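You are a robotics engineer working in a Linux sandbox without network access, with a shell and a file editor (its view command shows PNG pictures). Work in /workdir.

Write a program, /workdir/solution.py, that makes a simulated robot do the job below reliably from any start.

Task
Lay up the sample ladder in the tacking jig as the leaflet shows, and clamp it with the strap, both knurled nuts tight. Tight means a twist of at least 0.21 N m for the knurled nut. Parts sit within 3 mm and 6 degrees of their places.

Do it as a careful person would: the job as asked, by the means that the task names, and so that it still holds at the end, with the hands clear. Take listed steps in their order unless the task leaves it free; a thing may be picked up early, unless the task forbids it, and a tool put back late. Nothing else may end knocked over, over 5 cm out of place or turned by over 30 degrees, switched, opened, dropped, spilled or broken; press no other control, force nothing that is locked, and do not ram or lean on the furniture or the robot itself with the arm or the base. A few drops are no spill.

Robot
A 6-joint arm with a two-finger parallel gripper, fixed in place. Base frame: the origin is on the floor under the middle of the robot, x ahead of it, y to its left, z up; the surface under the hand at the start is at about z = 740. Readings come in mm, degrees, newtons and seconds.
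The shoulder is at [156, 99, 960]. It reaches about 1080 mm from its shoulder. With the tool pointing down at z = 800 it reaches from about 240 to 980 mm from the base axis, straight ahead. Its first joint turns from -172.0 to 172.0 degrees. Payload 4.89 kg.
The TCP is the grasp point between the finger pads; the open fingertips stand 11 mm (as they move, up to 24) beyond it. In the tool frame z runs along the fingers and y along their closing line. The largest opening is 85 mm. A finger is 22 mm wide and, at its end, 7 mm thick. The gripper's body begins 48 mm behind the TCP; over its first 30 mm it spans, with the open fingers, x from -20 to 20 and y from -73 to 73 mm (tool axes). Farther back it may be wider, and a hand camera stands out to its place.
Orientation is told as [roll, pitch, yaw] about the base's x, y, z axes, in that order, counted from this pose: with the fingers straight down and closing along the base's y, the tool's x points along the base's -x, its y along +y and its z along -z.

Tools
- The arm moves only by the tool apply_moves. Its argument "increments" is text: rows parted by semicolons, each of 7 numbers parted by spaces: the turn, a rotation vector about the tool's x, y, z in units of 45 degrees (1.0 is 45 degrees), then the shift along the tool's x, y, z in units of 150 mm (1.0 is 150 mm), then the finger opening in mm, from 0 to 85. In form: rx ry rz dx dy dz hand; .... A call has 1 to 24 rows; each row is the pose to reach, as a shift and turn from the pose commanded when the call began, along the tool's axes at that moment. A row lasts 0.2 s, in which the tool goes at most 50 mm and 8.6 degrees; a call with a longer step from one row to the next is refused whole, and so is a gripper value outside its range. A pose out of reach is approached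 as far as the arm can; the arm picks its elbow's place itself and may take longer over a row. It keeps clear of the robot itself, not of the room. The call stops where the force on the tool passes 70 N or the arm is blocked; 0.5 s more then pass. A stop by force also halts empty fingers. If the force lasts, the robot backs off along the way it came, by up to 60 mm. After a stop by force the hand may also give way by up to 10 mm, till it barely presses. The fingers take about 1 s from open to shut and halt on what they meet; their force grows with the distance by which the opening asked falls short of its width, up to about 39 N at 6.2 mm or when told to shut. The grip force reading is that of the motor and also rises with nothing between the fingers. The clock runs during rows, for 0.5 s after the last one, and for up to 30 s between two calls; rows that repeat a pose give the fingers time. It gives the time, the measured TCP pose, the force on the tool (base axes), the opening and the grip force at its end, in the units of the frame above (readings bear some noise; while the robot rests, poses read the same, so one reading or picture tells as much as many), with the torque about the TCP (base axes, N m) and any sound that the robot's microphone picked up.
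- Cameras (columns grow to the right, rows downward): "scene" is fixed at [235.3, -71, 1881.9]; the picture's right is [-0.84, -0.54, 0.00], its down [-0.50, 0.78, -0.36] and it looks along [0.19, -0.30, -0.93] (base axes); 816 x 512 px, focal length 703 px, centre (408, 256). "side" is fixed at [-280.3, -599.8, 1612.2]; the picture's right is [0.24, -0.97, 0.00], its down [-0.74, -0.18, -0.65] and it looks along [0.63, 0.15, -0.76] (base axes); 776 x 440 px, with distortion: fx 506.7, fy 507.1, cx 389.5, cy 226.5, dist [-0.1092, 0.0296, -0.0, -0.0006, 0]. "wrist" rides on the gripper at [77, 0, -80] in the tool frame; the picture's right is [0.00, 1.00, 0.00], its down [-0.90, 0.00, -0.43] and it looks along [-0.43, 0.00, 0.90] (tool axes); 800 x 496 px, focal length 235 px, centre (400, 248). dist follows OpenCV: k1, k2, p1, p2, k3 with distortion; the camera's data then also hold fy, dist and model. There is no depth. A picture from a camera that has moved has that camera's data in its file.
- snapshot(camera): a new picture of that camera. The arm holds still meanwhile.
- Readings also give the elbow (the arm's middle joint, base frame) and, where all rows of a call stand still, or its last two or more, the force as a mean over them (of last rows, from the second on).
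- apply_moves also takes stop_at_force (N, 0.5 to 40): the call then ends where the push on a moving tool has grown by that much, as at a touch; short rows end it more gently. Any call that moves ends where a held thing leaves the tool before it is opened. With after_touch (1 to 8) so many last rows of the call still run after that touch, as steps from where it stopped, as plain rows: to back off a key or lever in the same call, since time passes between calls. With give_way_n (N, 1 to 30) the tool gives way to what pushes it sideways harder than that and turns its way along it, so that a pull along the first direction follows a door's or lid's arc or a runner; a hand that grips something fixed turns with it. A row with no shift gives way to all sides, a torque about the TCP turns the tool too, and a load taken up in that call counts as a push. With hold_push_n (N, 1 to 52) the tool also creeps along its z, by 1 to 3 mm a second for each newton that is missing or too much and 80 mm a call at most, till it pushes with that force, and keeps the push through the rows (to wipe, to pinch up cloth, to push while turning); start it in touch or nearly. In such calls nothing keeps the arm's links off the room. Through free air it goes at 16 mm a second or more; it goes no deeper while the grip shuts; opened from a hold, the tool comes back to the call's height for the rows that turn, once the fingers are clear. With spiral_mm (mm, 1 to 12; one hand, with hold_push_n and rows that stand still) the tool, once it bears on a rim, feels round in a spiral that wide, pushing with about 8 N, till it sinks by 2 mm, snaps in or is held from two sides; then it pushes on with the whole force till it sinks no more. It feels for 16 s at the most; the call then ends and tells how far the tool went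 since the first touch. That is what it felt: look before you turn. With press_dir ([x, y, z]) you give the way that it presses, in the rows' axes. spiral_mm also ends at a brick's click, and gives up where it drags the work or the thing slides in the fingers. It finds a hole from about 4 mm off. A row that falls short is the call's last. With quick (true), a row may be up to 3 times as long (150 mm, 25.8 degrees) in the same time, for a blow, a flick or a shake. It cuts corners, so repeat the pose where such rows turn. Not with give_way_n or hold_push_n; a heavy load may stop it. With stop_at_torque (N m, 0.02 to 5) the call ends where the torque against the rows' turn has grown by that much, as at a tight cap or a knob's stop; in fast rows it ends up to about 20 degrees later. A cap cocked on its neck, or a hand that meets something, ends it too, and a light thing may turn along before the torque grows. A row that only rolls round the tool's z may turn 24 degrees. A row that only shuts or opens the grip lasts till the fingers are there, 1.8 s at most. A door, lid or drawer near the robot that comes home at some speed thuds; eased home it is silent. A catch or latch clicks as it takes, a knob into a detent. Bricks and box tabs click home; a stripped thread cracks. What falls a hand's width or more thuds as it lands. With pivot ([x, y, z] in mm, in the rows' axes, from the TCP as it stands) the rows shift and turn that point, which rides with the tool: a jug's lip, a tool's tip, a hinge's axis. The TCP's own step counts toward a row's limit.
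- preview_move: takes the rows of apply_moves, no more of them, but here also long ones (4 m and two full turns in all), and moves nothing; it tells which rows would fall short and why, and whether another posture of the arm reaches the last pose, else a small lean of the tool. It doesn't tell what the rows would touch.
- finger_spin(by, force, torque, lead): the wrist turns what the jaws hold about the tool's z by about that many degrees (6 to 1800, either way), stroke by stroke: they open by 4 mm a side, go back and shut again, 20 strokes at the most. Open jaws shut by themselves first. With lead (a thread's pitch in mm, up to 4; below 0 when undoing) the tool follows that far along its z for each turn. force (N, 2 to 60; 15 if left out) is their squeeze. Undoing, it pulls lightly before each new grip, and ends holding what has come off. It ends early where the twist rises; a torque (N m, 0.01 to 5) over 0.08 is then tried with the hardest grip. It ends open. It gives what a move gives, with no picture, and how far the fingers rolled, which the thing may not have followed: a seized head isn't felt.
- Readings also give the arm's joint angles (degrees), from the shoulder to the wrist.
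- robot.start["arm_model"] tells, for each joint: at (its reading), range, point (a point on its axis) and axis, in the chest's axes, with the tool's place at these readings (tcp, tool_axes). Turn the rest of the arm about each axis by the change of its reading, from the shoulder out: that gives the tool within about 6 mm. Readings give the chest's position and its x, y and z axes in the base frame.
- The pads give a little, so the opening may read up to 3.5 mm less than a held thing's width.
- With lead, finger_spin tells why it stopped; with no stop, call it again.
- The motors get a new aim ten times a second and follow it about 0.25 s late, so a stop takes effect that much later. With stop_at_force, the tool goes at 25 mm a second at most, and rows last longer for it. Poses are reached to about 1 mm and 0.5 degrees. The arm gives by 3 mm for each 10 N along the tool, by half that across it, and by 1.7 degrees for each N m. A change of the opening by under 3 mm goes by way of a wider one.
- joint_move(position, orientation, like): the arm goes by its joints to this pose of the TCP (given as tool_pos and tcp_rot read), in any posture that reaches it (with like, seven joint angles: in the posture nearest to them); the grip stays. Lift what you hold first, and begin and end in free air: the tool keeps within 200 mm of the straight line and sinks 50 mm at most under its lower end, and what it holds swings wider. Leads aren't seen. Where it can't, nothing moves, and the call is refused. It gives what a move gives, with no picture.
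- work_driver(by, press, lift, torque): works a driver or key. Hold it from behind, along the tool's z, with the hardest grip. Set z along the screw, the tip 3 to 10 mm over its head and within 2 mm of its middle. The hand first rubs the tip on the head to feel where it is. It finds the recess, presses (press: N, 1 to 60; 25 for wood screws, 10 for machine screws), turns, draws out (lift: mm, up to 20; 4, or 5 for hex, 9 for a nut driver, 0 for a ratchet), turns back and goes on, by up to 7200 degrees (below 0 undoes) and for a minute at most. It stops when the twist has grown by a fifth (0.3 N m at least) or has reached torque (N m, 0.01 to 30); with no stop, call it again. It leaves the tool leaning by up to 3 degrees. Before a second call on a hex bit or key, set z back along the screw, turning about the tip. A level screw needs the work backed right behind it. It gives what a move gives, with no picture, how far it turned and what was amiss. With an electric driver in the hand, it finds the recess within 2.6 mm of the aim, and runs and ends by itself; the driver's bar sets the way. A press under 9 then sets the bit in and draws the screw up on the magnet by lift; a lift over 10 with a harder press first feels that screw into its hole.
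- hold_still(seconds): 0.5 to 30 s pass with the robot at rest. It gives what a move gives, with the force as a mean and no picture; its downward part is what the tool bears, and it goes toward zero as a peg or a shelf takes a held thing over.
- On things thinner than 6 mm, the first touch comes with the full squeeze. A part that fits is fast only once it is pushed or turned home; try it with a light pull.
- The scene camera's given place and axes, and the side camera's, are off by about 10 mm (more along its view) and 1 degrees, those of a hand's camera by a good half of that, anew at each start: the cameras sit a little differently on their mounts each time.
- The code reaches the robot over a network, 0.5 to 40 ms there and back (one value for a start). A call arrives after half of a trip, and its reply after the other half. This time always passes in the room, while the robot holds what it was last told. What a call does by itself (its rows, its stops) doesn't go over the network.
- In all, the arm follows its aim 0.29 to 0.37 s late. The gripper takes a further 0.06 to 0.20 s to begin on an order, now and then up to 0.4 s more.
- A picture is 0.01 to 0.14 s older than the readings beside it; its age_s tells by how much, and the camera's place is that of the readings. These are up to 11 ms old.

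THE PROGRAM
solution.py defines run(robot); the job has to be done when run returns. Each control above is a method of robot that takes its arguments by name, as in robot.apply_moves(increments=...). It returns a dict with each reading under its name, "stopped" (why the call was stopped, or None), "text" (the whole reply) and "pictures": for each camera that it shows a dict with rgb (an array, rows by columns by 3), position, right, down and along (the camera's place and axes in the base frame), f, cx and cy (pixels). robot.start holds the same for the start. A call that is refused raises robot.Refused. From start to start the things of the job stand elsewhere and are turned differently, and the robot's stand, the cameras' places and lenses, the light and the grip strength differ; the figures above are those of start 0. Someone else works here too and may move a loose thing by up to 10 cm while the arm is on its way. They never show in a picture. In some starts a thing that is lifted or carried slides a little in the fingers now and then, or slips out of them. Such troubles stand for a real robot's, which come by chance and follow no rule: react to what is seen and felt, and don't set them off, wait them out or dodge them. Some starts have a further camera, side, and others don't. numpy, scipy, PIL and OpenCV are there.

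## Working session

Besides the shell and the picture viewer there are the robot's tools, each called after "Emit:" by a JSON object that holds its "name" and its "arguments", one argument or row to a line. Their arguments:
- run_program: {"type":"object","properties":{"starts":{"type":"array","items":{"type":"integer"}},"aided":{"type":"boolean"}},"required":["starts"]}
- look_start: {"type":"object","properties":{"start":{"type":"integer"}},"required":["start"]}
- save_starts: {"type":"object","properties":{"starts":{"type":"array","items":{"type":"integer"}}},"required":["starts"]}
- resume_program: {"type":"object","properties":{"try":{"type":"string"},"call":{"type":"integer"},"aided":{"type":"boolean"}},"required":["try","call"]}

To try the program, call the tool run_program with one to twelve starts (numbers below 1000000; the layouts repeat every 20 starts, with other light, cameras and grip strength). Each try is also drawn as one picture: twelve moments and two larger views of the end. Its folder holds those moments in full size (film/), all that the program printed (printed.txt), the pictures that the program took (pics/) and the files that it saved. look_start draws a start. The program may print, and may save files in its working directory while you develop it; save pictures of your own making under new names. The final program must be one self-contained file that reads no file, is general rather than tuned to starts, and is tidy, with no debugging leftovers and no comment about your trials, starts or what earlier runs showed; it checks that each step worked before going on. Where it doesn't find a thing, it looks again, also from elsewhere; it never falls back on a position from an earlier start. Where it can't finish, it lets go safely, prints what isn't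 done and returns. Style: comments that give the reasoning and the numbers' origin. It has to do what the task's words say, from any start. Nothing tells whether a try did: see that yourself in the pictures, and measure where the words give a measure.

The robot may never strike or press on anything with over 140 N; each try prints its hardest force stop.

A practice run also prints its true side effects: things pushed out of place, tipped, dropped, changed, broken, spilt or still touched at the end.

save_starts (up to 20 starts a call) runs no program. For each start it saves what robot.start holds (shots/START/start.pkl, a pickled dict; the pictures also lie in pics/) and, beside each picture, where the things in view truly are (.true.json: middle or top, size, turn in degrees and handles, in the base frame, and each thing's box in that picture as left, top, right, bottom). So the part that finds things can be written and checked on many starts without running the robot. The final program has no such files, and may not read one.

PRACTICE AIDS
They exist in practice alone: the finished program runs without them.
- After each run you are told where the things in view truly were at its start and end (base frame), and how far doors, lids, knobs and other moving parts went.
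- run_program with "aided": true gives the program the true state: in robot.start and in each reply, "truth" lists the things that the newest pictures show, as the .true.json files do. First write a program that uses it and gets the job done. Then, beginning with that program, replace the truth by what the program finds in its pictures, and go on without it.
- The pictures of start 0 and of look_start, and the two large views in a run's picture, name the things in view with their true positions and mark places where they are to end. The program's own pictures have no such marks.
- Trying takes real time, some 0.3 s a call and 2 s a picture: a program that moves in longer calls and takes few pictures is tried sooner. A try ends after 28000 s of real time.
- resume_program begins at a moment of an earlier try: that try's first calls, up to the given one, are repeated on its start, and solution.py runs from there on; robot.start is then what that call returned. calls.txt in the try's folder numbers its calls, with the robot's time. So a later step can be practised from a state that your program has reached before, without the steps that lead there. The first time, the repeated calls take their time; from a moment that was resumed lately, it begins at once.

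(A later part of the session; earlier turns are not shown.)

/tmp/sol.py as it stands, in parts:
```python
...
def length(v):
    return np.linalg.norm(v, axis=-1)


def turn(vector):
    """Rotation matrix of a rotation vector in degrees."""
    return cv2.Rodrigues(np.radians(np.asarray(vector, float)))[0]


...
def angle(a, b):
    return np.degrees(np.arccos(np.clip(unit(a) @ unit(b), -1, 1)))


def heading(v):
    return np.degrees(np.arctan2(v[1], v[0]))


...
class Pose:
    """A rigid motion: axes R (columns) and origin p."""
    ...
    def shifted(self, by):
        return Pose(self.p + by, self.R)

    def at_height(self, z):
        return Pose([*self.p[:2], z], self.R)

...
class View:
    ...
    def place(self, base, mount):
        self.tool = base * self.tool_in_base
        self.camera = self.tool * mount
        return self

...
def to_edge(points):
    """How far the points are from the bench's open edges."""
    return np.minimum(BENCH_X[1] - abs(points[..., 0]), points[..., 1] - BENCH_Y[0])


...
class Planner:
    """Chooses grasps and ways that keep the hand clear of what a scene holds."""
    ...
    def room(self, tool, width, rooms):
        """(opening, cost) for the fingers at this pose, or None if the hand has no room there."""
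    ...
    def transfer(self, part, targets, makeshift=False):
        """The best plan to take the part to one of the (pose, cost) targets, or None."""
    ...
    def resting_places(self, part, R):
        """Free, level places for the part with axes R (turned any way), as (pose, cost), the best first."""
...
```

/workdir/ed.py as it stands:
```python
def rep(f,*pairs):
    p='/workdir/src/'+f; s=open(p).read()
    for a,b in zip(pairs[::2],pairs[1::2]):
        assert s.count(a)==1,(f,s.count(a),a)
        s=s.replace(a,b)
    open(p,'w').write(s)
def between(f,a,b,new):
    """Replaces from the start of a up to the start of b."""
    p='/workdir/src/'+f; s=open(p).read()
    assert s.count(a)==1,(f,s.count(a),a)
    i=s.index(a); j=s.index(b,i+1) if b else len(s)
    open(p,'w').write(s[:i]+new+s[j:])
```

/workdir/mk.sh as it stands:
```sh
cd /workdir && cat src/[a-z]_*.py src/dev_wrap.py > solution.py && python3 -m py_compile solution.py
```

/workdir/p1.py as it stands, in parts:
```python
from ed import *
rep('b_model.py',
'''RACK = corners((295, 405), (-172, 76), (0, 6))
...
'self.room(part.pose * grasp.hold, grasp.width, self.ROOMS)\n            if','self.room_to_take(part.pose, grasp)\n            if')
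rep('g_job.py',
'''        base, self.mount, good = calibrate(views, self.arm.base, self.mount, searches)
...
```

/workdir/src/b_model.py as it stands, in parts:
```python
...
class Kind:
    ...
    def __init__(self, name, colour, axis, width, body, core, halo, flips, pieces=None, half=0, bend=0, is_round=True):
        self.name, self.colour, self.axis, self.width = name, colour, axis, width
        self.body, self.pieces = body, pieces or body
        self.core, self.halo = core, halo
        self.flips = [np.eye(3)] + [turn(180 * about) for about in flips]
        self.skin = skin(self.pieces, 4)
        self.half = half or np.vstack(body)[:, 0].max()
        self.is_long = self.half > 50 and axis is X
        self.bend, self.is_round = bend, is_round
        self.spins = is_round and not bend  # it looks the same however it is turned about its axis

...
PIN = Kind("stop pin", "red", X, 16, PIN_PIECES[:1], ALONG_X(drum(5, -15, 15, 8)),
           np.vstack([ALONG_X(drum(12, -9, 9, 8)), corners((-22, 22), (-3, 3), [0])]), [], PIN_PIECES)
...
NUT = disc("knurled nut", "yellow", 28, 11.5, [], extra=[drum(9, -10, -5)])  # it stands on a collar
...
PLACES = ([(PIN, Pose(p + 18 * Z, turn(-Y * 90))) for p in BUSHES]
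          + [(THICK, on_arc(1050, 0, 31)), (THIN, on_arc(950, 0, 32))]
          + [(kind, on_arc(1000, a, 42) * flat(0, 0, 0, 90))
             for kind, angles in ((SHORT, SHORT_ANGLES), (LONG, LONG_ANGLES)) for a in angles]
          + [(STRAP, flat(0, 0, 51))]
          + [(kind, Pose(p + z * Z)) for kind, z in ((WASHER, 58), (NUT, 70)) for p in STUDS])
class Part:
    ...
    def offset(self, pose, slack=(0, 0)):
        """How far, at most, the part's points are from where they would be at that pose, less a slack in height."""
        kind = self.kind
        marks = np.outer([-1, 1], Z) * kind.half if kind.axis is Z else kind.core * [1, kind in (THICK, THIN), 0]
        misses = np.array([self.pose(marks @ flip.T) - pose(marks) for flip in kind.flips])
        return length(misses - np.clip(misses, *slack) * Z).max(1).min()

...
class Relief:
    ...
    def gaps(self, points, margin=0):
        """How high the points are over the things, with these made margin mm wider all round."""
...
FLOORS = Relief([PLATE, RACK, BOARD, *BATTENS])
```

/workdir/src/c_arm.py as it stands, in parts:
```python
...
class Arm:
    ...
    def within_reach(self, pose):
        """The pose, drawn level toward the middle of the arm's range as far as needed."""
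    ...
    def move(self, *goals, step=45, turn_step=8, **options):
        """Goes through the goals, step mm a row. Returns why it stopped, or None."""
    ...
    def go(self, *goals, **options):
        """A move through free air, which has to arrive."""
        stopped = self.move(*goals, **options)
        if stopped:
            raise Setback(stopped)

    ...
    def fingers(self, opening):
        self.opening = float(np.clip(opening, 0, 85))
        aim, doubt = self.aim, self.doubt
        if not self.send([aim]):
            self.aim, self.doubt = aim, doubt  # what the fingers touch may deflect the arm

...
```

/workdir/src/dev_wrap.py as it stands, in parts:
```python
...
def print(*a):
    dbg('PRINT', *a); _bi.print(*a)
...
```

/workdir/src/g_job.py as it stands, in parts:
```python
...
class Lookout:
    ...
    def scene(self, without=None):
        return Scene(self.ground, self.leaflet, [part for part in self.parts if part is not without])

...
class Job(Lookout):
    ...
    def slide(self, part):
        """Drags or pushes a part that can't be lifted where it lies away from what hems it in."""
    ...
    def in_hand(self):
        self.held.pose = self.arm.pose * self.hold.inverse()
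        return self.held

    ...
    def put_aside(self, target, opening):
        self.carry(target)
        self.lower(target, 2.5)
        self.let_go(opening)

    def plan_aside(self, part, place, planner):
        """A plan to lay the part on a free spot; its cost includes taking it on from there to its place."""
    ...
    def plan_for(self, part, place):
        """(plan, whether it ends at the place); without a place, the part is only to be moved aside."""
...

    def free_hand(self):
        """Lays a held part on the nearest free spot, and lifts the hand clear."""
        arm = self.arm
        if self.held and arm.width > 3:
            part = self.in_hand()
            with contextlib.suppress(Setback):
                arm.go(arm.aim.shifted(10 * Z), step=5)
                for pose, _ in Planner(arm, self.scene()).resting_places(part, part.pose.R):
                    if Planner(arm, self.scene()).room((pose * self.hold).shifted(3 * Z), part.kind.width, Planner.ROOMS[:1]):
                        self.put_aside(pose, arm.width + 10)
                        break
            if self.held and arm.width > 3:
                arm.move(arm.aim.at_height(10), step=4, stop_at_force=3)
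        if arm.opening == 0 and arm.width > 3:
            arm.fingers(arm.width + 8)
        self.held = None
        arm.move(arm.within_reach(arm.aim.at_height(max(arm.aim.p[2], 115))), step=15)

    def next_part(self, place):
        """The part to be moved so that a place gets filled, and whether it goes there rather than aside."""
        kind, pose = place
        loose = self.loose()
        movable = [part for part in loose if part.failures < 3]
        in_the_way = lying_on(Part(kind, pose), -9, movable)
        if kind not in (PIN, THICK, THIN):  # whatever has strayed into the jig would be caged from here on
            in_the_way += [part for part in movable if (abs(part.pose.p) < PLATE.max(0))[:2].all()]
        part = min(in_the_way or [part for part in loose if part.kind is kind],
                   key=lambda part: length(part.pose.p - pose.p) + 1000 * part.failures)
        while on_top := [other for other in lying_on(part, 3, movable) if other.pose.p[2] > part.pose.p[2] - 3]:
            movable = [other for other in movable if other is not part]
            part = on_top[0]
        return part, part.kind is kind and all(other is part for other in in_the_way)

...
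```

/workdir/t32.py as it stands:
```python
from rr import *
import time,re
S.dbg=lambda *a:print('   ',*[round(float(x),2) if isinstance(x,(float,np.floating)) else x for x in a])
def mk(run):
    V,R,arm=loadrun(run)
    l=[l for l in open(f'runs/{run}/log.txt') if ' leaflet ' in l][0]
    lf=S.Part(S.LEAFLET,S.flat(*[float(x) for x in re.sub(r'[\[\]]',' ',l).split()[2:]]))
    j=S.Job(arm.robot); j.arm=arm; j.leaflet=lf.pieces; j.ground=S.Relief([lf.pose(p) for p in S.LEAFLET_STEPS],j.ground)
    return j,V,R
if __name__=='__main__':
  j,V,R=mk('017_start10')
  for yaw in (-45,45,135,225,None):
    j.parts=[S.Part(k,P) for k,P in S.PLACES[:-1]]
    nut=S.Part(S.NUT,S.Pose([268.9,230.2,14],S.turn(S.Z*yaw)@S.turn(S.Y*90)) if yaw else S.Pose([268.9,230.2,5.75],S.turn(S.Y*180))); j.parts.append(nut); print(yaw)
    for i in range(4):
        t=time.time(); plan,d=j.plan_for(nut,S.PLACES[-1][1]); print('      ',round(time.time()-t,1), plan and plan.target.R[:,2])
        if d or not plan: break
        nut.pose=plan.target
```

```bash
cd /workdir && python3 - <<'E'
from ed import *
between('g_job.py','    def free_hand','    def next_part','''    def free_hand(self):
        """Lays a held part on the nearest free spot, or else lowers it where it is, and lifts the hand clear."""
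        arm = self.arm
        if self.held and abs(arm.width - self.held.kind.width) < 4:  # else it is lost, or twisted in the fingers
            part, planner = self.in_hand(), Planner(arm, self.scene())
            with contextlib.suppress(Setback):
                arm.go(arm.aim.shifted(10 * Z), step=5)
                for pose, _ in planner.resting_places(part, part.pose.R):
                    if planner.room((pose * self.hold).shifted(3 * Z), part.kind.width, Planner.ROOMS[:1]):
                        self.put_aside(pose, arm.width + 10)
                        break
        if self.held and arm.width > 3:
            arm.move(arm.aim.at_height(10), step=4, stop_at_force=3)
        if arm.opening == 0 and arm.width > 3:
            arm.fingers(arm.width + 8)
        self.held = None
        arm.move(arm.within_reach(arm.aim.at_height(max(arm.aim.p[2], 115))), step=15)

''')
E
sh mk.sh; cat > t41.py <<'E'
"""Where on the bench and jig is there no plan for a dropped part? Parts are rolled till they meet something."""
from t32 import *
S.dbg=lambda *a:None
np.set_printoptions(suppress=True,precision=0,linewidth=200)
j,V,R=mk(sys.argv[1]); del V; rnd=np.random.default_rng(int(sys.argv[2]))
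cases={'pin':(S.PIN,np.eye(3),3),'washer':(S.WASHER,np.eye(3),16),'nut':(S.NUT,np.eye(3),18),'nutrim':(S.NUT,S.turn(S.Y*90),18),'nutup':(S.NUT,S.turn(S.Y*180),18),'short':(S.SHORT,np.eye(3),9)}
for name in sys.argv[3:]:
    kind,R0,k=cases[name]; res=[]; t=time.time()
    while len(res)<24:
        j.parts=[S.Part(a,P) for a,P in S.PLACES[:k]]; rel=j.scene().relief
        Rr=S.turn(S.Z*(rnd.uniform(0,360) if rnd.random()<.5 else 90*rnd.integers(4)))@R0
        P=S.Pose([rnd.uniform(-300,500),rnd.uniform(-180,230),0],Rr); P=P.shifted(-S.Z*S.FLOORS.gaps(P(kind.skin)).min())
        if rel.gaps(P(kind.skin)).min()<-.1 or np.ptp(S.FLOORS.gaps(P(kind.skin)*[1,1,0]))>0: continue
        if rnd.random()<.6:
            d=S.turn(S.Z*rnd.uniform(0,360))@S.X if name in('washer','nut','nutup') else np.cross(S.Z,P.R@kind.axis)*rnd.choice([-1,1])
            for i in range(200):
                if rel.gaps(P.shifted(d*.5)(kind.skin)).min()<-.1 or S.to_edge(P.p)<20: break
                P=P.shifted(d*.5)
        p=S.Part(kind,P); j.parts.append(p); steps=''
        for i in range(5):
            plan,d=j.plan_for(p,S.PLACES[k][1])
            if plan:
                steps+='D' if d else 'a'; p.pose=plan.target
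                if d: break
            else:
                s=S.Planner(j.arm,j.scene(p)).slide(p)
                if not s: steps+='!'; break
                steps+='s'; p.pose=p.pose.shifted(s[2]*(1-10/S.length(s[2])*(s[1]==0)))
        res.append(steps)
        if steps[-1]!='D': print('  ',name,P.p,round(S.heading(P.R@kind.axis)),steps,flush=True)
    print(name,' '.join(res),round(time.time()-t),flush=True)
E
(timeout 560 python3 t41.py 020_start4 1 pin washer short > /tmp/o1 2>&1 & timeout 560 python3 t41.py 020_start4 2 nut nutrim nutup > /tmp/o2 2>&1; wait); cat /tmp/o1 /tmp/o2; grep leaflet runs/020_start4/log.txt
```

```text
Traceback (most recent call last):
  File "/workdir/t41.py", line 26, in <module>
    s=S.Planner(j.arm,j.scene(p)).slide(p)
  File "/tmp/sol.py", line 1266, in slide
    for tool, width, travel in means(shift):
                               ~~~~~^^^^^^^
  File "/tmp/sol.py", line 1252, in drags
    for station in sorted(np.arange(10 - kind.half, kind.half - 9, 12), key=abs) * kind.is_long:
                   ~~~~~~~~~~~~~~~~~~~~~~~~~~~~~~~~~~~~~~~~~~~~~~~~~~~~~~~~~~~~~~^~~~~~~~~~~~~~
TypeError: can't multiply sequence by non-int of type 'numpy.bool'
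nut D aD D aD D D aD D D D D D D D D D D D D D aD aD D D 7
Traceback (most recent call last):
  File "/workdir/t41.py", line 26, in <module>
    s=S.Planner(j.arm,j.scene(p)).slide(p)
  File "/tmp/sol.py", line 1266, in slide
    for tool, width, travel in means(shift):
                               ~~~~~^^^^^^^
  File "/tmp/sol.py", line 1252, in drags
    for station in sorted(np.arange(10 - kind.half, kind.half - 9, 12), key=abs) * kind.is_long:
                   ~~~~~~~~~~~~~~~~~~~~~~~~~~~~~~~~~~~~~~~~~~~~~~~~~~~~~~~~~~~~~~^~~~~~~~~~~~~~
TypeError: can't multiply sequence by non-int of type 'numpy.bool'
47 leaflet [ 81.9 271.4   0. ] -2.28
```

```bash
cd /workdir && python3 - <<'E'
from ed import *
rep('b_model.py','self.half = half or np.vstack(body)[:, 0].max()','self.half = float(half or np.vstack(body)[:, 0].max())')
E
sh mk.sh; (timeout 560 python3 t41.py 020_start4 1 pin washer short > /tmp/o1 2>&1 & timeout 560 python3 t41.py 020_start4 2 nutrim nutup > /tmp/o2 2>&1; wait); cat /tmp/o1 /tmp/o2
```

```text
   pin [ -8. -45.  20.] 180 !
pin aD aD D D D aD aD D D aD aD D D aD aD aD aD aD aD ! D aD aD D 118
   washer [538. 203.   2.] 0 !
washer D D D D D D D D D D D D D D D ! D D D D D D D D 4
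   short [473. 327.   4.] 180 !
short D D D D D saD sD ! D D D sD sD sD saD D D D D D D D D D 57
   nutrim [-182.  -75.   26.] 180 !
   nutrim [168. -23.  26.] 92 !
nutrim aD aD aaD aD aaD aD aD saaD aD aaD aaD aD aaD ! aaD aaD aD ! aaD aD aaD aaD aaD saaD 67
   nutup [491. 215.   6.] 0 !
   nutup [ 51. -82.  18.] -144 sssaa
   nutup [ 280. -131.    6.] 112 sssss
   nutup [380.  32.  12.] -90 ssssa
   nutup [-48. 130.   6.] -172 sssss
   nutup [380. -25.  12.] 70 ssssa
   nutup [157. 125.   6.] 90 sssss
nutup aaD aaD aaD ! sssaa aaD aaD aaD sssss aaD aaD aaD aaD ssssa aaD aaD sssss aaD aaD aaD aaD ssssa sssss aaD 121
```

```bash
cd /workdir && python3 - <<'E'
from ed import *
between('g_job.py','    def plan_aside','    def plan_for','''    def plan_aside(self, part, place, planner):
        """A plan to lay the part on a free spot; its cost includes taking it on from there toward its place."""
        kind = part.kind
        level, on_end, upside_down = (turn(-Y * degrees) for degrees in (0, 90, 180))
        # The ways to lay it, the best first. The hand can turn a nut by a quarter at a time, so
        # one that can't be stood up at once is laid where it can be given the next of these turns.
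        on_rim = [turn(Z * yaw) @ on_end for yaw in range(0, 360, 45)]
        stances = {PIN: [(on_end, []), (level, [])], NUT: [(level, []), (on_end, [level]), (upside_down, on_rim)]}
        for stance, turns in stances.get(kind, [(level, [])]):
            tried, plans = [], []
            for pose, cost in planner.resting_places(part, stance):
                if any(Part(kind, pose).offset(other) < 40 and angle(pose.R @ kind.axis, other.R @ kind.axis) < 80
                       for other in tried):
                    continue
                tried.append(pose)
                goals = [(Pose([*pose.p[:2], -min(kind.skin @ R[2])], R), 0) for R in turns] or [(place, 0)]
                plan = planner.transfer(part, [(pose, cost)], makeshift=True)
                onward = plan and place and planner.transfer(Part(kind, pose), goals, makeshift=bool(turns))
                if onward or plan and not place:
                    plan.cost += onward.cost if onward else 0
                    plans.append(plan)
                if len(tried) > 20 or len(plans) > 3:
                    break
            if plans:
                return min(plans, key=lambda plan: plan.cost)
        return None

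''')
E
sh mk.sh; (timeout 560 python3 t41.py 019_start13 3 pin washer short nut > /tmp/o1 2>&1 & timeout 560 python3 t41.py 020_start4 2 nutrim nutup > /tmp/o2 2>&1; wait); cat /tmp/o1 /tmp/o2
```

```text
   pin [ 13. -45.  20.] 0 !
pin ! D D aD aD aD D aD aD D D D aD aD aD aD D aD D D aD aD D D 120
   washer [ -3. -71.  14.] 0 !
   washer [536. 269.   2.] 0 !
washer D D D D D D D D D D D D D D D D D ! D ! D D D D 6
   short [82. 38. 16.] 180 !
   short [ -83. -119.    4.] 0 !
   short [354.  91.   4.] 180 !
short saD D D D D D D D D D D ! D ! D D D ! D D D D aD D 37
nut D D aD D D D D D D aD D D D D D D aD D D D D D D D 4
   nutrim [-182.  -75.   26.] 180 !
   nutrim [168. -23.  26.] 92 !
nutrim aD aD aaD aD aaD aD aD saaD aD aaD aaD aD aaD ! aaD aaD aD ! aaD aD aaD aaD aaD saaD 78
   nutup [491. 215.   6.] 0 aaaaa
nutup aaD aaD aaD aaaaa aaaD aaD aaD aaD aaaD aaD aaD aaD aaD aaaD aaD aaD aaaD aaD aaD aaD aaD aaaD aaaD aaD 122
```

Emit:
{"name": "run_program", "arguments": {
  "starts": [62,40,85,99],
  "aided": true
}}

```text
start 62: the program ran to its end; ended at 1376 s after 671 calls; force stops 0; side effects: none; picture: runs/023_start62/film.png
truly, at the start (base frame, mm): thick curved bar middle [723.0, -189.0, 765.0], turned -45.0 degrees; thin curved bar middle [594.0, -236.0, 761.0], turned -29.0 degrees; long end bar middle [136.0, -585.0, 764.0], turned -135.0 degrees; short cross bar middle [91.0, -543.0, 764.0], turned -135.0 degrees; short cross bar middle [110.0, -567.0, 764.0], turned -135.0 degrees; short cross bar middle [158.0, -607.0, 764.0], turned -135.0 degrees; short cross bar middle [178.0, -631.0, 764.0], turned -135.0 degrees; short cross bar middle [220.0, -677.0, 764.0], turned -135.0 degrees; short cross bar middle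 [246.0, -694.0, 764.0], turned -135.0 degrees; long end bar middle [200.0, -653.0, 764.0], turned -135.0 degrees; stop pin middle [237.0, -931.0, 763.0], turned 175.0 degrees; stop pin middle [346.0, -854.0, 763.0], turned 135.0 degrees; stop pin middle [432.0, -883.0, 763.0], turned 57.0 degrees; stop pin middle [398.0, -803.0, 763.0], turned 17.0 degrees; hold-down strap middle [763.0, -149.0, 763.0], turned -45.0 degrees; clamp washer middle [334.0, -685.0, 759.0], turned -135.0 degrees
truly, at the end (base frame, mm): thick curved bar middle [488.0, -446.0, 771.0], turned -135.0 degrees; thin curved bar middle [419.0, -376.0, 772.0], turned -135.0 degrees; long end bar middle [342.0, -515.0, 782.0], turned 126.0 degrees; short cross bar middle [378.0, -490.0, 782.0], turned 129.0 degrees; short cross bar middle [411.0, -462.0, 782.0], turned 131.0 degrees; short cross bar middle [444.0, -433.0, 782.0], turned 134.0 degrees; short cross bar middle [504.0, -369.0, 782.0], turned 139.0 degrees; short cross bar middle [474.0, -402.0, 782.0], turned 136.0 degrees; short cross bar middle [532.0, -336.0, 782.0], turned 141.0 degrees; long end bar middle [558.0, -301.0, 782.0], turned 144.0 degrees; stop pin middle [342.0, -578.0, 776.0], turned 175.0 degrees; stop pin middle [285.0, -496.0, 776.0], turned 136.0 degrees; stop pin middle [620.0, -299.0, 776.0], turned 58.0 degrees; stop pin middle [538.0, -243.0, 776.0], turned 17.0 degrees; hold-down strap middle [449.0, -407.0, 790.0], turned 45.0 degrees; clamp washer middle [587.0, -269.0, 797.0], turned -135.0 degrees
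The ladder is laid up and clamped.

start 40: the program ran to its end; ended at 1593 s after 882 calls; force stops 0; side effects: none; picture: runs/023_start40/film.png
truly, at the start (base frame, mm): thick curved bar middle [758.0, -154.0, 765.0], turned -45.0 degrees; thin curved bar middle [723.0, -189.0, 764.0], turned -45.0 degrees; long end bar middle [172.0, -549.0, 764.0], turned -135.0 degrees; short cross bar middle [126.0, -508.0, 764.0], turned -135.0 degrees; short cross bar middle [146.0, -532.0, 764.0], turned -135.0 degrees; short cross bar middle [194.0, -571.0, 764.0], turned -135.0 degrees; short cross bar middle [214.0, -595.0, 764.0], turned -135.0 degrees; short cross bar middle [255.0, -641.0, 764.0], turned -135.0 degrees; short cross bar middle [281.0, -659.0, 764.0], turned -135.0 degrees; long end bar middle [235.0, -617.0, 764.0], turned -135.0 degrees; stop pin middle [263.0, -815.0, 763.0], turned -82.0 degrees; stop pin middle [576.0, -567.0, 763.0], turned -11.0 degrees; stop pin middle [513.0, -567.0, 763.0], turned 21.0 degrees; stop pin middle [119.0, -669.0, 763.0], turned 140.0 degrees; hold-down strap middle [798.0, -114.0, 763.0], turned -45.0 degrees; clamp washer middle [370.0, -650.0, 759.0], turned -135.0 degrees
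truly, at the end (base frame, mm): thick curved bar middle [523.0, -411.0, 771.0], turned -135.0 degrees; thin curved bar middle [452.0, -341.0, 772.0], turned -135.0 degrees; long end bar middle [378.0, -480.0, 782.0], turned 126.0 degrees; short cross bar middle [413.0, -454.0, 782.0], turned 129.0 degrees; short cross bar middle [446.0, -426.0, 782.0], turned 131.0 degrees; short cross bar middle [479.0, -397.0, 782.0], turned 134.0 degrees; short cross bar middle [539.0, -334.0, 782.0], turned 139.0 degrees; short cross bar middle [510.0, -365.0, 782.0], turned 136.0 degrees; short cross bar middle [567.0, -299.0, 782.0], turned 141.0 degrees; long end bar middle [593.0, -266.0, 782.0], turned 144.0 degrees; stop pin middle [377.0, -543.0, 776.0], turned -82.0 degrees; stop pin middle [573.0, -207.0, 776.0], turned -11.0 degrees; stop pin middle [656.0, -264.0, 776.0], turned 22.0 degrees; stop pin middle [320.0, -460.0, 776.0], turned 140.0 degrees; hold-down strap middle [485.0, -371.0, 791.0], turned 45.0 degrees; clamp washer middle [623.0, -233.0, 798.0], turned -136.0 degrees
The ladder is laid up and clamped.

start 85: the program ran to its end; ended at 1368 s after 672 calls; force stops 0; side effects: none; picture: runs/023_start85/film.png
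truly, at the start (base frame, mm): thick curved bar middle [829.0, -153.0, 765.0], turned -45.0 degrees; thin curved bar middle [730.0, -178.0, 753.0], turned -37.0 degrees; long end bar middle [243.0, -549.0, 764.0], turned -135.0 degrees; short cross bar middle [197.0, -508.0, 764.0], turned -135.0 degrees; short cross bar middle [217.0, -532.0, 764.0], turned -135.0 degrees; short cross bar middle [265.0, -571.0, 764.0], turned -135.0 degrees; short cross bar middle [284.0, -595.0, 764.0], turned -135.0 degrees; short cross bar middle [326.0, -641.0, 764.0], turned -135.0 degrees; short cross bar middle [352.0, -659.0, 764.0], turned -135.0 degrees; long end bar middle [306.0, -617.0, 764.0], turned -135.0 degrees; stop pin middle [624.0, -576.0, 763.0], turned 108.0 degrees; stop pin middle [513.0, -618.0, 763.0], turned -1.0 degrees; stop pin middle [579.0, -560.0, 763.0], turned -17.0 degrees; stop pin middle [486.0, -905.0, 763.0], turned 28.0 degrees; hold-down strap middle [869.0, -113.0, 763.0], turned -45.0 degrees; clamp washer middle [441.0, -650.0, 759.0], turned -135.0 degrees
truly, at the end (base frame, mm): thick curved bar middle [594.0, -411.0, 771.0], turned -135.0 degrees; thin curved bar middle [525.0, -340.0, 772.0], turned 45.0 degrees; long end bar middle [450.0, -480.0, 782.0], turned 126.0 degrees; short cross bar middle [484.0, -453.0, 782.0], turned 129.0 degrees; short cross bar middle [518.0, -426.0, 782.0], turned 131.0 degrees; short cross bar middle [550.0, -396.0, 782.0], turned 134.0 degrees; short cross bar middle [610.0, -334.0, 782.0], turned 139.0 degrees; short cross bar middle [580.0, -365.0, 782.0], turned -44.0 degrees; short cross bar middle [637.0, -299.0, 782.0], turned -39.0 degrees; long end bar middle [665.0, -266.0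, 782.0], turned -36.0 degrees; stop pin middle [726.0, -264.0, 776.0], turned 108.0 degrees; stop pin middle [391.0, -460.0, 776.0], turned -1.0 degrees; stop pin middle [645.0, -207.0, 776.0], turned -17.0 degrees; stop pin middle [448.0, -543.0, 776.0], turned 108.0 degrees; hold-down strap middle [555.0, -370.0, 791.0], turned 45.0 degrees; clamp washer middle [693.0, -234.0, 798.0], turned -135.0 degrees
Setback with a knurled nut: it has moved
The ladder is laid up and clamped.

start 99: the program ran to its end; ended at 1400 s after 704 calls; force stops 0; side effects: none; picture: runs/023_start99/film.png
truly, at the start (base frame, mm): thick curved bar middle [900.0, -154.0, 765.0], turned -45.0 degrees; thin curved bar middle [811.0, -350.0, 746.0], turned -132.0 degrees; long end bar middle [313.0, -549.0, 764.0], turned -135.0 degrees; short cross bar middle [267.0, -508.0, 764.0], turned -135.0 degrees; short cross bar middle [287.0, -532.0, 764.0], turned -135.0 degrees; short cross bar middle [335.0, -571.0, 764.0], turned -135.0 degrees; short cross bar middle [355.0, -595.0, 764.0], turned -135.0 degrees; short cross bar middle [397.0, -641.0, 764.0], turned -135.0 degrees; short cross bar middle [423.0, -659.0, 764.0], turned -135.0 degrees; long end bar middle [377.0, -617.0, 764.0], turned -135.0 degrees; stop pin middle [673.0, -551.0, 763.0], turned 29.0 degrees; stop pin middle [587.0, -786.0, 763.0], turned -119.0 degrees; stop pin middle [614.0, -638.0, 763.0], turned 43.0 degrees; stop pin middle [669.0, -630.0, 763.0], turned 101.0 degrees; hold-down strap middle [940.0, -114.0, 763.0], turned -45.0 degrees; clamp washer middle [511.0, -650.0, 759.0], turned -135.0 degrees
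truly, at the end (base frame, mm): thick curved bar middle [666.0, -410.0, 771.0], turned -135.0 degrees; thin curved bar middle [595.0, -341.0, 772.0], turned -135.0 degrees; long end bar middle [520.0, -481.0, 782.0], turned 126.0 degrees; short cross bar middle [554.0, -453.0, 782.0], turned 129.0 degrees; short cross bar middle [588.0, -426.0, 782.0], turned 131.0 degrees; short cross bar middle [620.0, -396.0, 782.0], turned 134.0 degrees; short cross bar middle [681.0, -334.0, 782.0], turned 139.0 degrees; short cross bar middle [651.0, -365.0, 782.0], turned 137.0 degrees; short cross bar middle [709.0, -299.0, 782.0], turned -39.0 degrees; long end bar middle [735.0, -264.0, 782.0], turned 144.0 degrees; stop pin middle [715.0, -207.0, 776.0], turned 30.0 degrees; stop pin middle [519.0, -543.0, 776.0], turned -120.0 degrees; stop pin middle [462.0, -460.0, 776.0], turned 43.0 degrees; stop pin middle [797.0, -264.0, 776.0], turned 101.0 degrees; hold-down strap middle [626.0, -371.0, 791.0], turned -135.0 degrees; clamp washer middle [764.0, -233.0, 798.0], turned -136.0 degrees
The ladder is laid up and clamped.
```

```bash
cd /workdir && ls && wc -l src/*.py && ls runs | tail -8 && python3 ev.py $(ls runs | grep ^023_) 2>&1 | tail -70
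```

```text
__pycache__
ba.py
bak
cal003.pkl
dev.py
e1.py
e2.py
e3.py
e4.py
e5.py
ed.py
ev.py
lib0.py
lib1.py
mk.sh
mkx.py
mont.py
off.py
p1.py
p2.py
pics
rr.py
runs
shots
solution.py
src
start0
t1.py
t10.py
t11.py
t12.py
t13.py
t14.py
t15.py
t16.py
t17.py
t2.py
t20.py
t21.py
t22.py
t23.py
t24.py
t25.py
t26.py
t27.py
t28.py
t29.py
t3.py
t30.py
t31.py
t32.py
t33.py
t34.py
t35.py
t36.py
t37.py
t38.py
t39.py
t4.py
t40.py
t41.py
t5.py
t6.py
t7.py
t8.py
t9.py
tri0.py
truthlist.py
x1.py
x10.py
x2.py
x3.py
  112 src/a_base.py
  221 src/b_model.py
  196 src/c_arm.py
  197 src/d_view.py
   35 src/dev_wrap.py
  348 src/e_see.py
  255 src/f_plan.py
  544 src/g_job.py
 1908 total
022_start62
022_start67
022_start70
022_start77
023_start40
023_start62
023_start85
023_start99
023_start40 cal [ 0.4 -0.1] along 4:1.1 5:1.8 6:-0.4 7:0.6 8:0.2 9:0.9 10:-0.0 11:0.3 12:0.1 13:-0.4 14:-0.4 | max across 1.3 z 0.0 all 1.8 882 real 907.18 cpu 52.52 MB 375
023_start62 cal [0.6 0.4] along 4:0.6 5:-0.1 6:0.9 7:0.6 8:0.8 9:1.6 10:0.7 11:1.0 12:0.2 13:-1.1 14:0.6 | max across 1.3 z 1.0 all 1.8 671 real 761.87 cpu 50.95 MB 373
023_start85 cal [-0.1 -0.2] along 4:0.9 5:-0.6 6:-1.0 7:0.8 8:-0.3 9:0.4 10:0.8 11:-0.3 12:1.1 13:0.4 14:-0.6 | max across 0.7 z 0.0 all 1.3 672 real 802.34 cpu 61.3 MB 380
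023_start99 cal [0.2 0.1] along 4:-0.8 5:0.7 6:0.0 7:1.0 8:-0.1 9:-0.1 10:0.4 11:-0.8 12:-0.6 13:0.7 14:-0.1 | max across 0.8 z 0.0 all 1.2 704 real 777.03 cpu 59.56 MB 359
```

```bash
cd /workdir && cat src/a_base.py src/b_model.py
```

```text
import collections
import contextlib
import functools
import itertools

import cv2
import numpy as np
from scipy import ndimage
from scipy.optimize import least_squares
from scipy.sparse.csgraph import dijkstra
from scipy.spatial import ConvexHull
from scipy.spatial.transform import Rotation

X, Y, Z = np.eye(3)


class Setback(Exception):
    """A step did not work out; the part in hand is looked at afresh."""


class GiveUp(Exception):
    """The job cannot be finished."""


# ------------------------------------------------------------------ geometry

def unit(v):
    v = np.asarray(v, float)
    return v / np.maximum(np.linalg.norm(v, axis=-1, keepdims=True), 1e-9)


def length(v):
    return np.linalg.norm(v, axis=-1)


def turn(vector):
    """Rotation matrix of a rotation vector in degrees."""
    return cv2.Rodrigues(np.radians(np.asarray(vector, float)))[0]


def turn_vector(R):
    return Rotation.from_matrix(R).as_rotvec(degrees=True)


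def angle(a, b):
    return np.degrees(np.arccos(np.clip(unit(a) @ unit(b), -1, 1)))


def heading(v):
    return np.degrees(np.arctan2(v[1], v[0]))


def wrap(degrees):
    return (degrees + 180) % 360 - 180


class Pose:
    """A rigid motion: axes R (columns) and origin p."""

    def __init__(self, p=(0, 0, 0), R=np.eye(3)):
        self.p, self.R = np.array(p, float), np.array(R, float)

    def __mul__(self, other):
        return Pose(self(other.p), self.R @ other.R)

    def __call__(self, points):
        return np.asarray(points, float) @ self.R.T + self.p

    def local(self, points):
        return (np.asarray(points, float) - self.p) @ self.R

    def inverse(self):
        return Pose(-self.p @ self.R, self.R.T)

    def shifted(self, by):
        return Pose(self.p + by, self.R)

    def at_height(self, z):
        return Pose([*self.p[:2], z], self.R)

    def varied(self, six):
        """Shifted and turned by six numbers (mm, degrees) in its own axes."""
        return self * Pose(six[:3], turn(six[3:]))


def flat(x, y, z, yaw=0):
    return Pose([x, y, z], turn(Z * yaw))


def axes_from(z, y):
    """Axes with the given z, and with y as near to the given one as can be."""
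    z = unit(z)
    x = unit(np.cross(y, z))
    return np.column_stack([x, np.cross(z, x), z])


DOWN = np.diag([-1.0, 1, -1])


def hand(x, y, z, yaw, lean=0):
    """Tool pose, fingers down, the camera facing yaw; lean swings the fingers that way."""
    return Pose([x, y, z], turn(Z * yaw) @ turn(-Y * lean) @ DOWN)



def lean_of(tool):
    """The rotation vector by which a tool's fingers are swung from straight down."""
    return unit(np.cross(-Z, tool.R[:, 2])) * angle(-Z, tool.R[:, 2])


def yaw_of(tool):
    return heading(turn(-lean_of(tool)) @ -tool.R[:, 0])


def circle(radius, z, count=16):
    around = np.arange(count) * 2 * np.pi / count
    return np.column_stack([radius * np.cos(around), radius * np.sin(around), np.full(count, z)])


def drum(radius, low, high, count=16):
    return np.vstack([circle(radius, low, count), circle(radius, high, count)])


def corners(xs, ys, zs):
    return np.array(list(itertools.product(xs, ys, zs)), float)


def skin(pieces, pitch):
    """Points about pitch mm apart all over the pieces' edges and faces."""
    found = []
    for piece in pieces:
        for triangle in piece[ConvexHull(piece, qhull_options="QJ").simplices]:
            n = int(length(triangle - np.roll(triangle, 1, 0)).max() / pitch) + 1
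            shares = np.array([(i, j, n - i - j) for i in range(n + 1) for j in range(n + 1 - i)]) / n
            found.append(shares @ triangle)
    points = np.vstack(pieces + found)
    return points[np.unique(np.round(points / pitch), axis=0, return_index=True)[1]]


# ------------------------------------------------- the workplace and its parts
#
# All sizes are in mm and were measured in calibrated pictures. Solids are lists
# of convex pieces, each given by its corners. The work frame lies on the bench
# top under the middle of the jig's plate, x to the right and y away from the
# robot; where that is, and where the loose parts are, is found anew each time.

def on_arc(radius, degrees, z):
    """A frame on the ladder's arc, whose centre lies 986 mm in front of the jig's."""
    return flat(0, -986, z, -degrees) * Pose([0, radius, 0])


SHORT_ANGLES, LONG_ANGLES = (-6.25, -3.75, -1.25, 1.25, 3.75, 6.25), (-8.75, 8.75)
BUSHES = [on_arc(r, side * a, 23.5).p for side in (-1, 1) for r, a in ((950, 10.88), (1050, 10.82))]
SCREWS = corners((-212, 212), (-97, 97), [15])
STUDS = corners((-195, 195), [0], [0])
STUD_TOP = 67
RINGS = [(p, (5, 9)) for p in BUSHES] + [(p, (2, 5)) for p in SCREWS]

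BENCH_X, BENCH_Y = (-597, 597), (-212, 485)
PLATE = corners((-225, 225), (-110, 110), (0, 12))
RACK = corners((295, 405), (-172, 76), (0, 6))
COMBS = [corners((x - 5, x + 5), (-172, 76), (0, 24)) for x in (300, 400)]
BOARD = corners((255, 445), (95, 185), (0, 8))
BATTENS = [corners((-430, -260), (y - 12, y + 12), (0, 18)) for y in (-65, 145)]
WOOD = [RACK, *COMBS, BOARD, *BATTENS]
FITTINGS = ([p + drum(9, -11.5, 0) for p in BUSHES] + [p + drum(5, -3, 0) for p in SCREWS]
            + [p + piece for p in STUDS for piece in (drum(8, 12, 40), drum(4, 40, STUD_TOP))]
            + [on_arc(r, a, 0)(corners((-5, 5), (-13, 13), (12, 36)))  # saddles
               for r in (950, 1050) for a in (-7.5, -2.5, 2.5, 7.5)]
            + [on_arc(1000 + side * out, a, 0)(corners((-8.5, 8.5), (-6.5, 6.5), (12, 46)))  # pockets
               for out, angles in ((73.5, SHORT_ANGLES), (88.5, LONG_ANGLES))
               for a in angles for side in (-1, 1)]
            + [drum(9, 8, 19) + [x, 164, 0] for x in (278, 326, 374, 422)]  # the board's sockets
            + [drum(4, 8, 23) + [x, 116, 0] for x in (278, 326)])  # and its pegs
LETTERING = corners((-75, 75), (-103, -89), [12])
WALL = [corners((-900, 900), (500, 800), (0, 1500)),
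        corners((640, 900), (300, 500), (0, 1500))]  # a fire extinguisher hangs there

ALONG_X = Pose(R=turn(Y * 90))  # lays a drum along x


class Kind:
    """A sort of part. Its longest way is x, and its origin lies in its middle.

    pieces: its solid; body: as much of that as shows its colour.
    core, halo: points inside it, and points just beside it, for the search.
    axis: it is gripped across this way, as a round thing of the given width.
    """

    def __init__(self, name, colour, axis, width, body, core, halo, flips, pieces=None, half=0, bend=0, is_round=True):
        self.name, self.colour, self.axis, self.width = name, colour, axis, width
        self.body, self.pieces = body, pieces or body
        self.core, self.halo = core, halo
        self.flips = [np.eye(3)] + [turn(180 * about) for about in flips]
        self.skin = skin(self.pieces, 4)
        self.half = float(half or np.vstack(body)[:, 0].max())
        self.is_long = self.half > 50 and axis is X
        self.bend, self.is_round = bend, is_round
        self.spins = is_round and not bend  # it looks the same however it is turned about its axis

    def spine(self, along):
        return spine(along, self.bend)


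def spine(along, bend):
    """The frame at a place along a bar of the given curvature, which bulges toward +y."""
    return flat(along, -along ** 2 * bend / 2, 0, -np.degrees(along * bend))


def bar(name, colour, half, width, ribs, bend=0):
    def rod(radius):
        rings = [spine(s, bend)(ALONG_X(circle(radius, 0))) for s in np.linspace(-half, half, int(half / 12) + 1)]
        return [np.vstack(pair) for pair in zip(rings, rings[1:])]

    core = np.array([spine(s, bend).p for s in np.linspace(3 - half, half - 3, 41)])
    halo = np.vstack([spine(side * (half + s), bend).p for side in (-1, 1) for s in range(3, 9)]
                     + [core[::2] + side * Y * (width / 2 + 4) for side in (-1, 1)])
    # The fine ribs add to the width that is gripped, but not to the outline that is seen.
    return Kind(name, colour, X, width, rod(width / 2 - ribs), core, halo, [Y], rod(width / 2), half, bend)


def disc(name, colour, width, height, flips, extra=()):
    body, core = drum(width / 2, -height / 2, height / 2, 32), drum(width / 2 - 3, -height / 4, height / 4, 12)
    return Kind(name, colour, Z, width, [body], core, circle(width / 2 + 4, 0), flips, [body, *extra])


# A pin is a red body with a steel tip toward -x.
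PIN_PIECES = [ALONG_X(drum(7.8, -17.8, 17.8, 24)), ALONG_X(drum(5, -28.7, -18))]
PIN = Kind("stop pin", "red", X, 16, PIN_PIECES[:1], ALONG_X(drum(5, -15, 15, 8)),
           np.vstack([ALONG_X(drum(12, -9, 9, 8)), corners((-22, 22), (-3, 3), [0])]), [], PIN_PIECES)
THICK = bar("thick curved bar", "steel", 187.7, 14, 0.8, 1 / 1042)
THIN = bar("thin curved bar", "steel", 169.9, 12, 0.8, 1 / 942)
SHORT = bar("short cross bar", "steel", 75, 8, 0.6)
LONG = bar("long end bar", "steel or yellow", 90, 8, 0.6)
# The strap's sides mirror the bench, so only its upper face counts as its body.
STRAP = Kind("strap", "bright steel", X, 24,
             [corners((x, x + 30), (-12, 12), [5]) for x in range(-210, 210, 30)],
             corners(np.linspace(-206, 206, 21), (-8, 8), [0]),
             np.vstack([corners(np.linspace(-200, 200, 15), (-17, 17), [0]),
                        corners((-215, 215), (-8, -4, 0, 4, 8), [0])]), [Z], is_round=False,
             pieces=[corners((x, x + 30), (-12, 12), (-5, 5)) for x in range(-210, 210, 30)])
WASHER = disc("washer", "dark steel", 23, 4, [X])
NUT = disc("knurled nut", "yellow", 28, 11.5, [], extra=[drum(9, -10, -5)])  # it stands on a collar
WEIGHTS = {STRAP: 7.9, THICK: 4.5, THIN: 3.0}  # N, by the force sensor; the other parts weigh under 1 N
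LEAFLET = Kind("leaflet", "paper", Z, 0,
               [np.array([(x, y, z) for x in (-217, 217) for y, z in ((0, 0), (185, 0), (145, 272))])],
               corners(np.linspace(-210, 210, 15), (6, 20, 50), [0]),
               np.vstack([corners(np.linspace(-210, 210, 15), (-6, -20), [0]),
                          corners((-240, -225, 225, 240), (4, 10, 16), [0])]), [])
LEAFLET_STEPS = [corners((-219, 219), (y - 1, 188), (0, (y + 3) * 272 / 145)) for y in range(0, 145, 3)]

# The places in the leaflet's order. Within a step they go from left to right, so
# that the cross bars, which come from the right, don't pass over laid ones.
PLACES = ([(PIN, Pose(p + 18 * Z, turn(-Y * 90))) for p in BUSHES]
          + [(THICK, on_arc(1050, 0, 31)), (THIN, on_arc(950, 0, 32))]
          + [(kind, on_arc(1000, a, 42) * flat(0, 0, 0, 90))
             for kind, angles in ((SHORT, SHORT_ANGLES), (LONG, LONG_ANGLES)) for a in angles]
          + [(STRAP, flat(0, 0, 51))]
          + [(kind, Pose(p + z * Z)) for kind, z in ((WASHER, 58), (NUT, 70)) for p in STUDS])


class Part:
    def __init__(self, kind, pose):
        self.kind, self.pose = kind, pose
        self.failures, self.snags = 0, []  # snags: tool poses at which it could not be taken

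    @property
    def pieces(self):
        return [self.pose(piece) for piece in self.kind.pieces]

    def offset(self, pose, slack=(0, 0)):
        """How far, at most, the part's points are from where they would be at that pose, less a slack in height."""
        kind = self.kind
        marks = np.outer([-1, 1], Z) * kind.half if kind.axis is Z else kind.core * [1, kind in (THICK, THIN), 0]
        misses = np.array([self.pose(marks @ flip.T) - pose(marks) for flip in kind.flips])
        return length(misses - np.clip(misses, *slack) * Z).max(1).min()

    def is_end(self, points):
        ends = [self.pose * self.kind.spine(side * self.kind.half) for side in (-1, 1)]
        return np.minimum(*(abs(end.local(points)[:, 0]) for end in ends)) < 0.3

    def overlaps(self, other):
        apart = length(self.pose(self.kind.core)[:, None] - other.pose(other.kind.core)).min(1)
        return np.mean(apart < 0.45 * (self.kind.width + other.kind.width)) > 0.4


def fingertip(opening):
    """How far the fingertips stand beyond the TCP: they swing on 57.5 mm links (11 to 24 mm)."""
    return np.sqrt(57.5 ** 2 - (opening / 2 - 5.6) ** 2) - 33.2


def hand_pieces(opening):
    """Convex pieces of the fingers and the palm, in the tool frame."""
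    h, t = opening / 2, fingertip(opening)
    ky, kz = (np.interp(opening, [0, 40, 85], knuckle) for knuckle in ([55.5, 61.5, 62], [-64, -75, -88]))
    sections = [(11, [(h, t), (h + 7, t), (h, t - 37.5), (h + 7, t - 37.5)]),
                (7, [(h, t - 5.5), (h + 11, t - 5.5), (h + 13, t - 14), (h + 13, t - 40), (h, t - 40)]),
                (13.5, [(h + 8, t - 37), (h + 29, t - 45), (h + 32, t - 52), (h + 8, t - 52)]),
                (19.5, [(h + 2, t - 40), (h + 12, t - 39), (h + 14, t - 46), (20, -78), (7, -78)]),
                (11, [(h + 19, t - 50), (h + 32, t - 50), (ky + 7, kz + 4), (ky - 7, kz - 7)])]
    pieces = [np.array([(x, side * y, z) for x in (-half, half) for y, z in section])
              for half, section in sections for side in (-1, 1)]
    return pieces + [np.vstack([corners((-30, 30), (-22, 22), [-57]), drum(40, -66, -90, 8)])]


class Relief:
    """The height of what stands on the bench, on a grid of 1 mm."""

    CORNER, SHAPE = np.array([-800, -400]), (1000, 1600)

    def __init__(self, pieces, ground=None):
        heights = ground.maps[0].copy() if ground else np.zeros(self.SHAPE, np.float32)
        for piece in pieces:
            at = np.clip(piece[:, :2] - self.CORNER, 0, self.SHAPE[::-1])
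            (left, top), (right, bottom) = at.min(0).astype(int), at.max(0).astype(int) + 2
            window = heights[top:bottom, left:right]
            if window.size:
                outline = cv2.convexHull(np.round((at - [left, top]) * 8).astype(np.int32))
                top_face = cv2.fillConvexPoly(np.zeros_like(window), outline, piece[:, 2].max(), shift=3)
                np.maximum(window, top_face, out=window)
        self.maps = {0: heights}

    def gaps(self, points, margin=0):
        """How high the points are over the things, with these made margin mm wider all round."""
        if margin not in self.maps:
            shape = cv2.MORPH_ELLIPSE if margin < 8 else cv2.MORPH_RECT
            brush = cv2.getStructuringElement(shape, (2 * abs(margin) + 1,) * 2)
            self.maps[margin] = (cv2.dilate if margin > 0 else cv2.erode)(self.maps[0], brush)
        col, row = (np.clip(points[..., i] - self.CORNER[i] + 0.5, 0, self.SHAPE[1 - i] - 1) for i in (0, 1))
        return points[..., 2] - self.maps[margin][row.astype(int), col.astype(int)]


FLOORS = Relief([PLATE, RACK, BOARD, *BATTENS])
```

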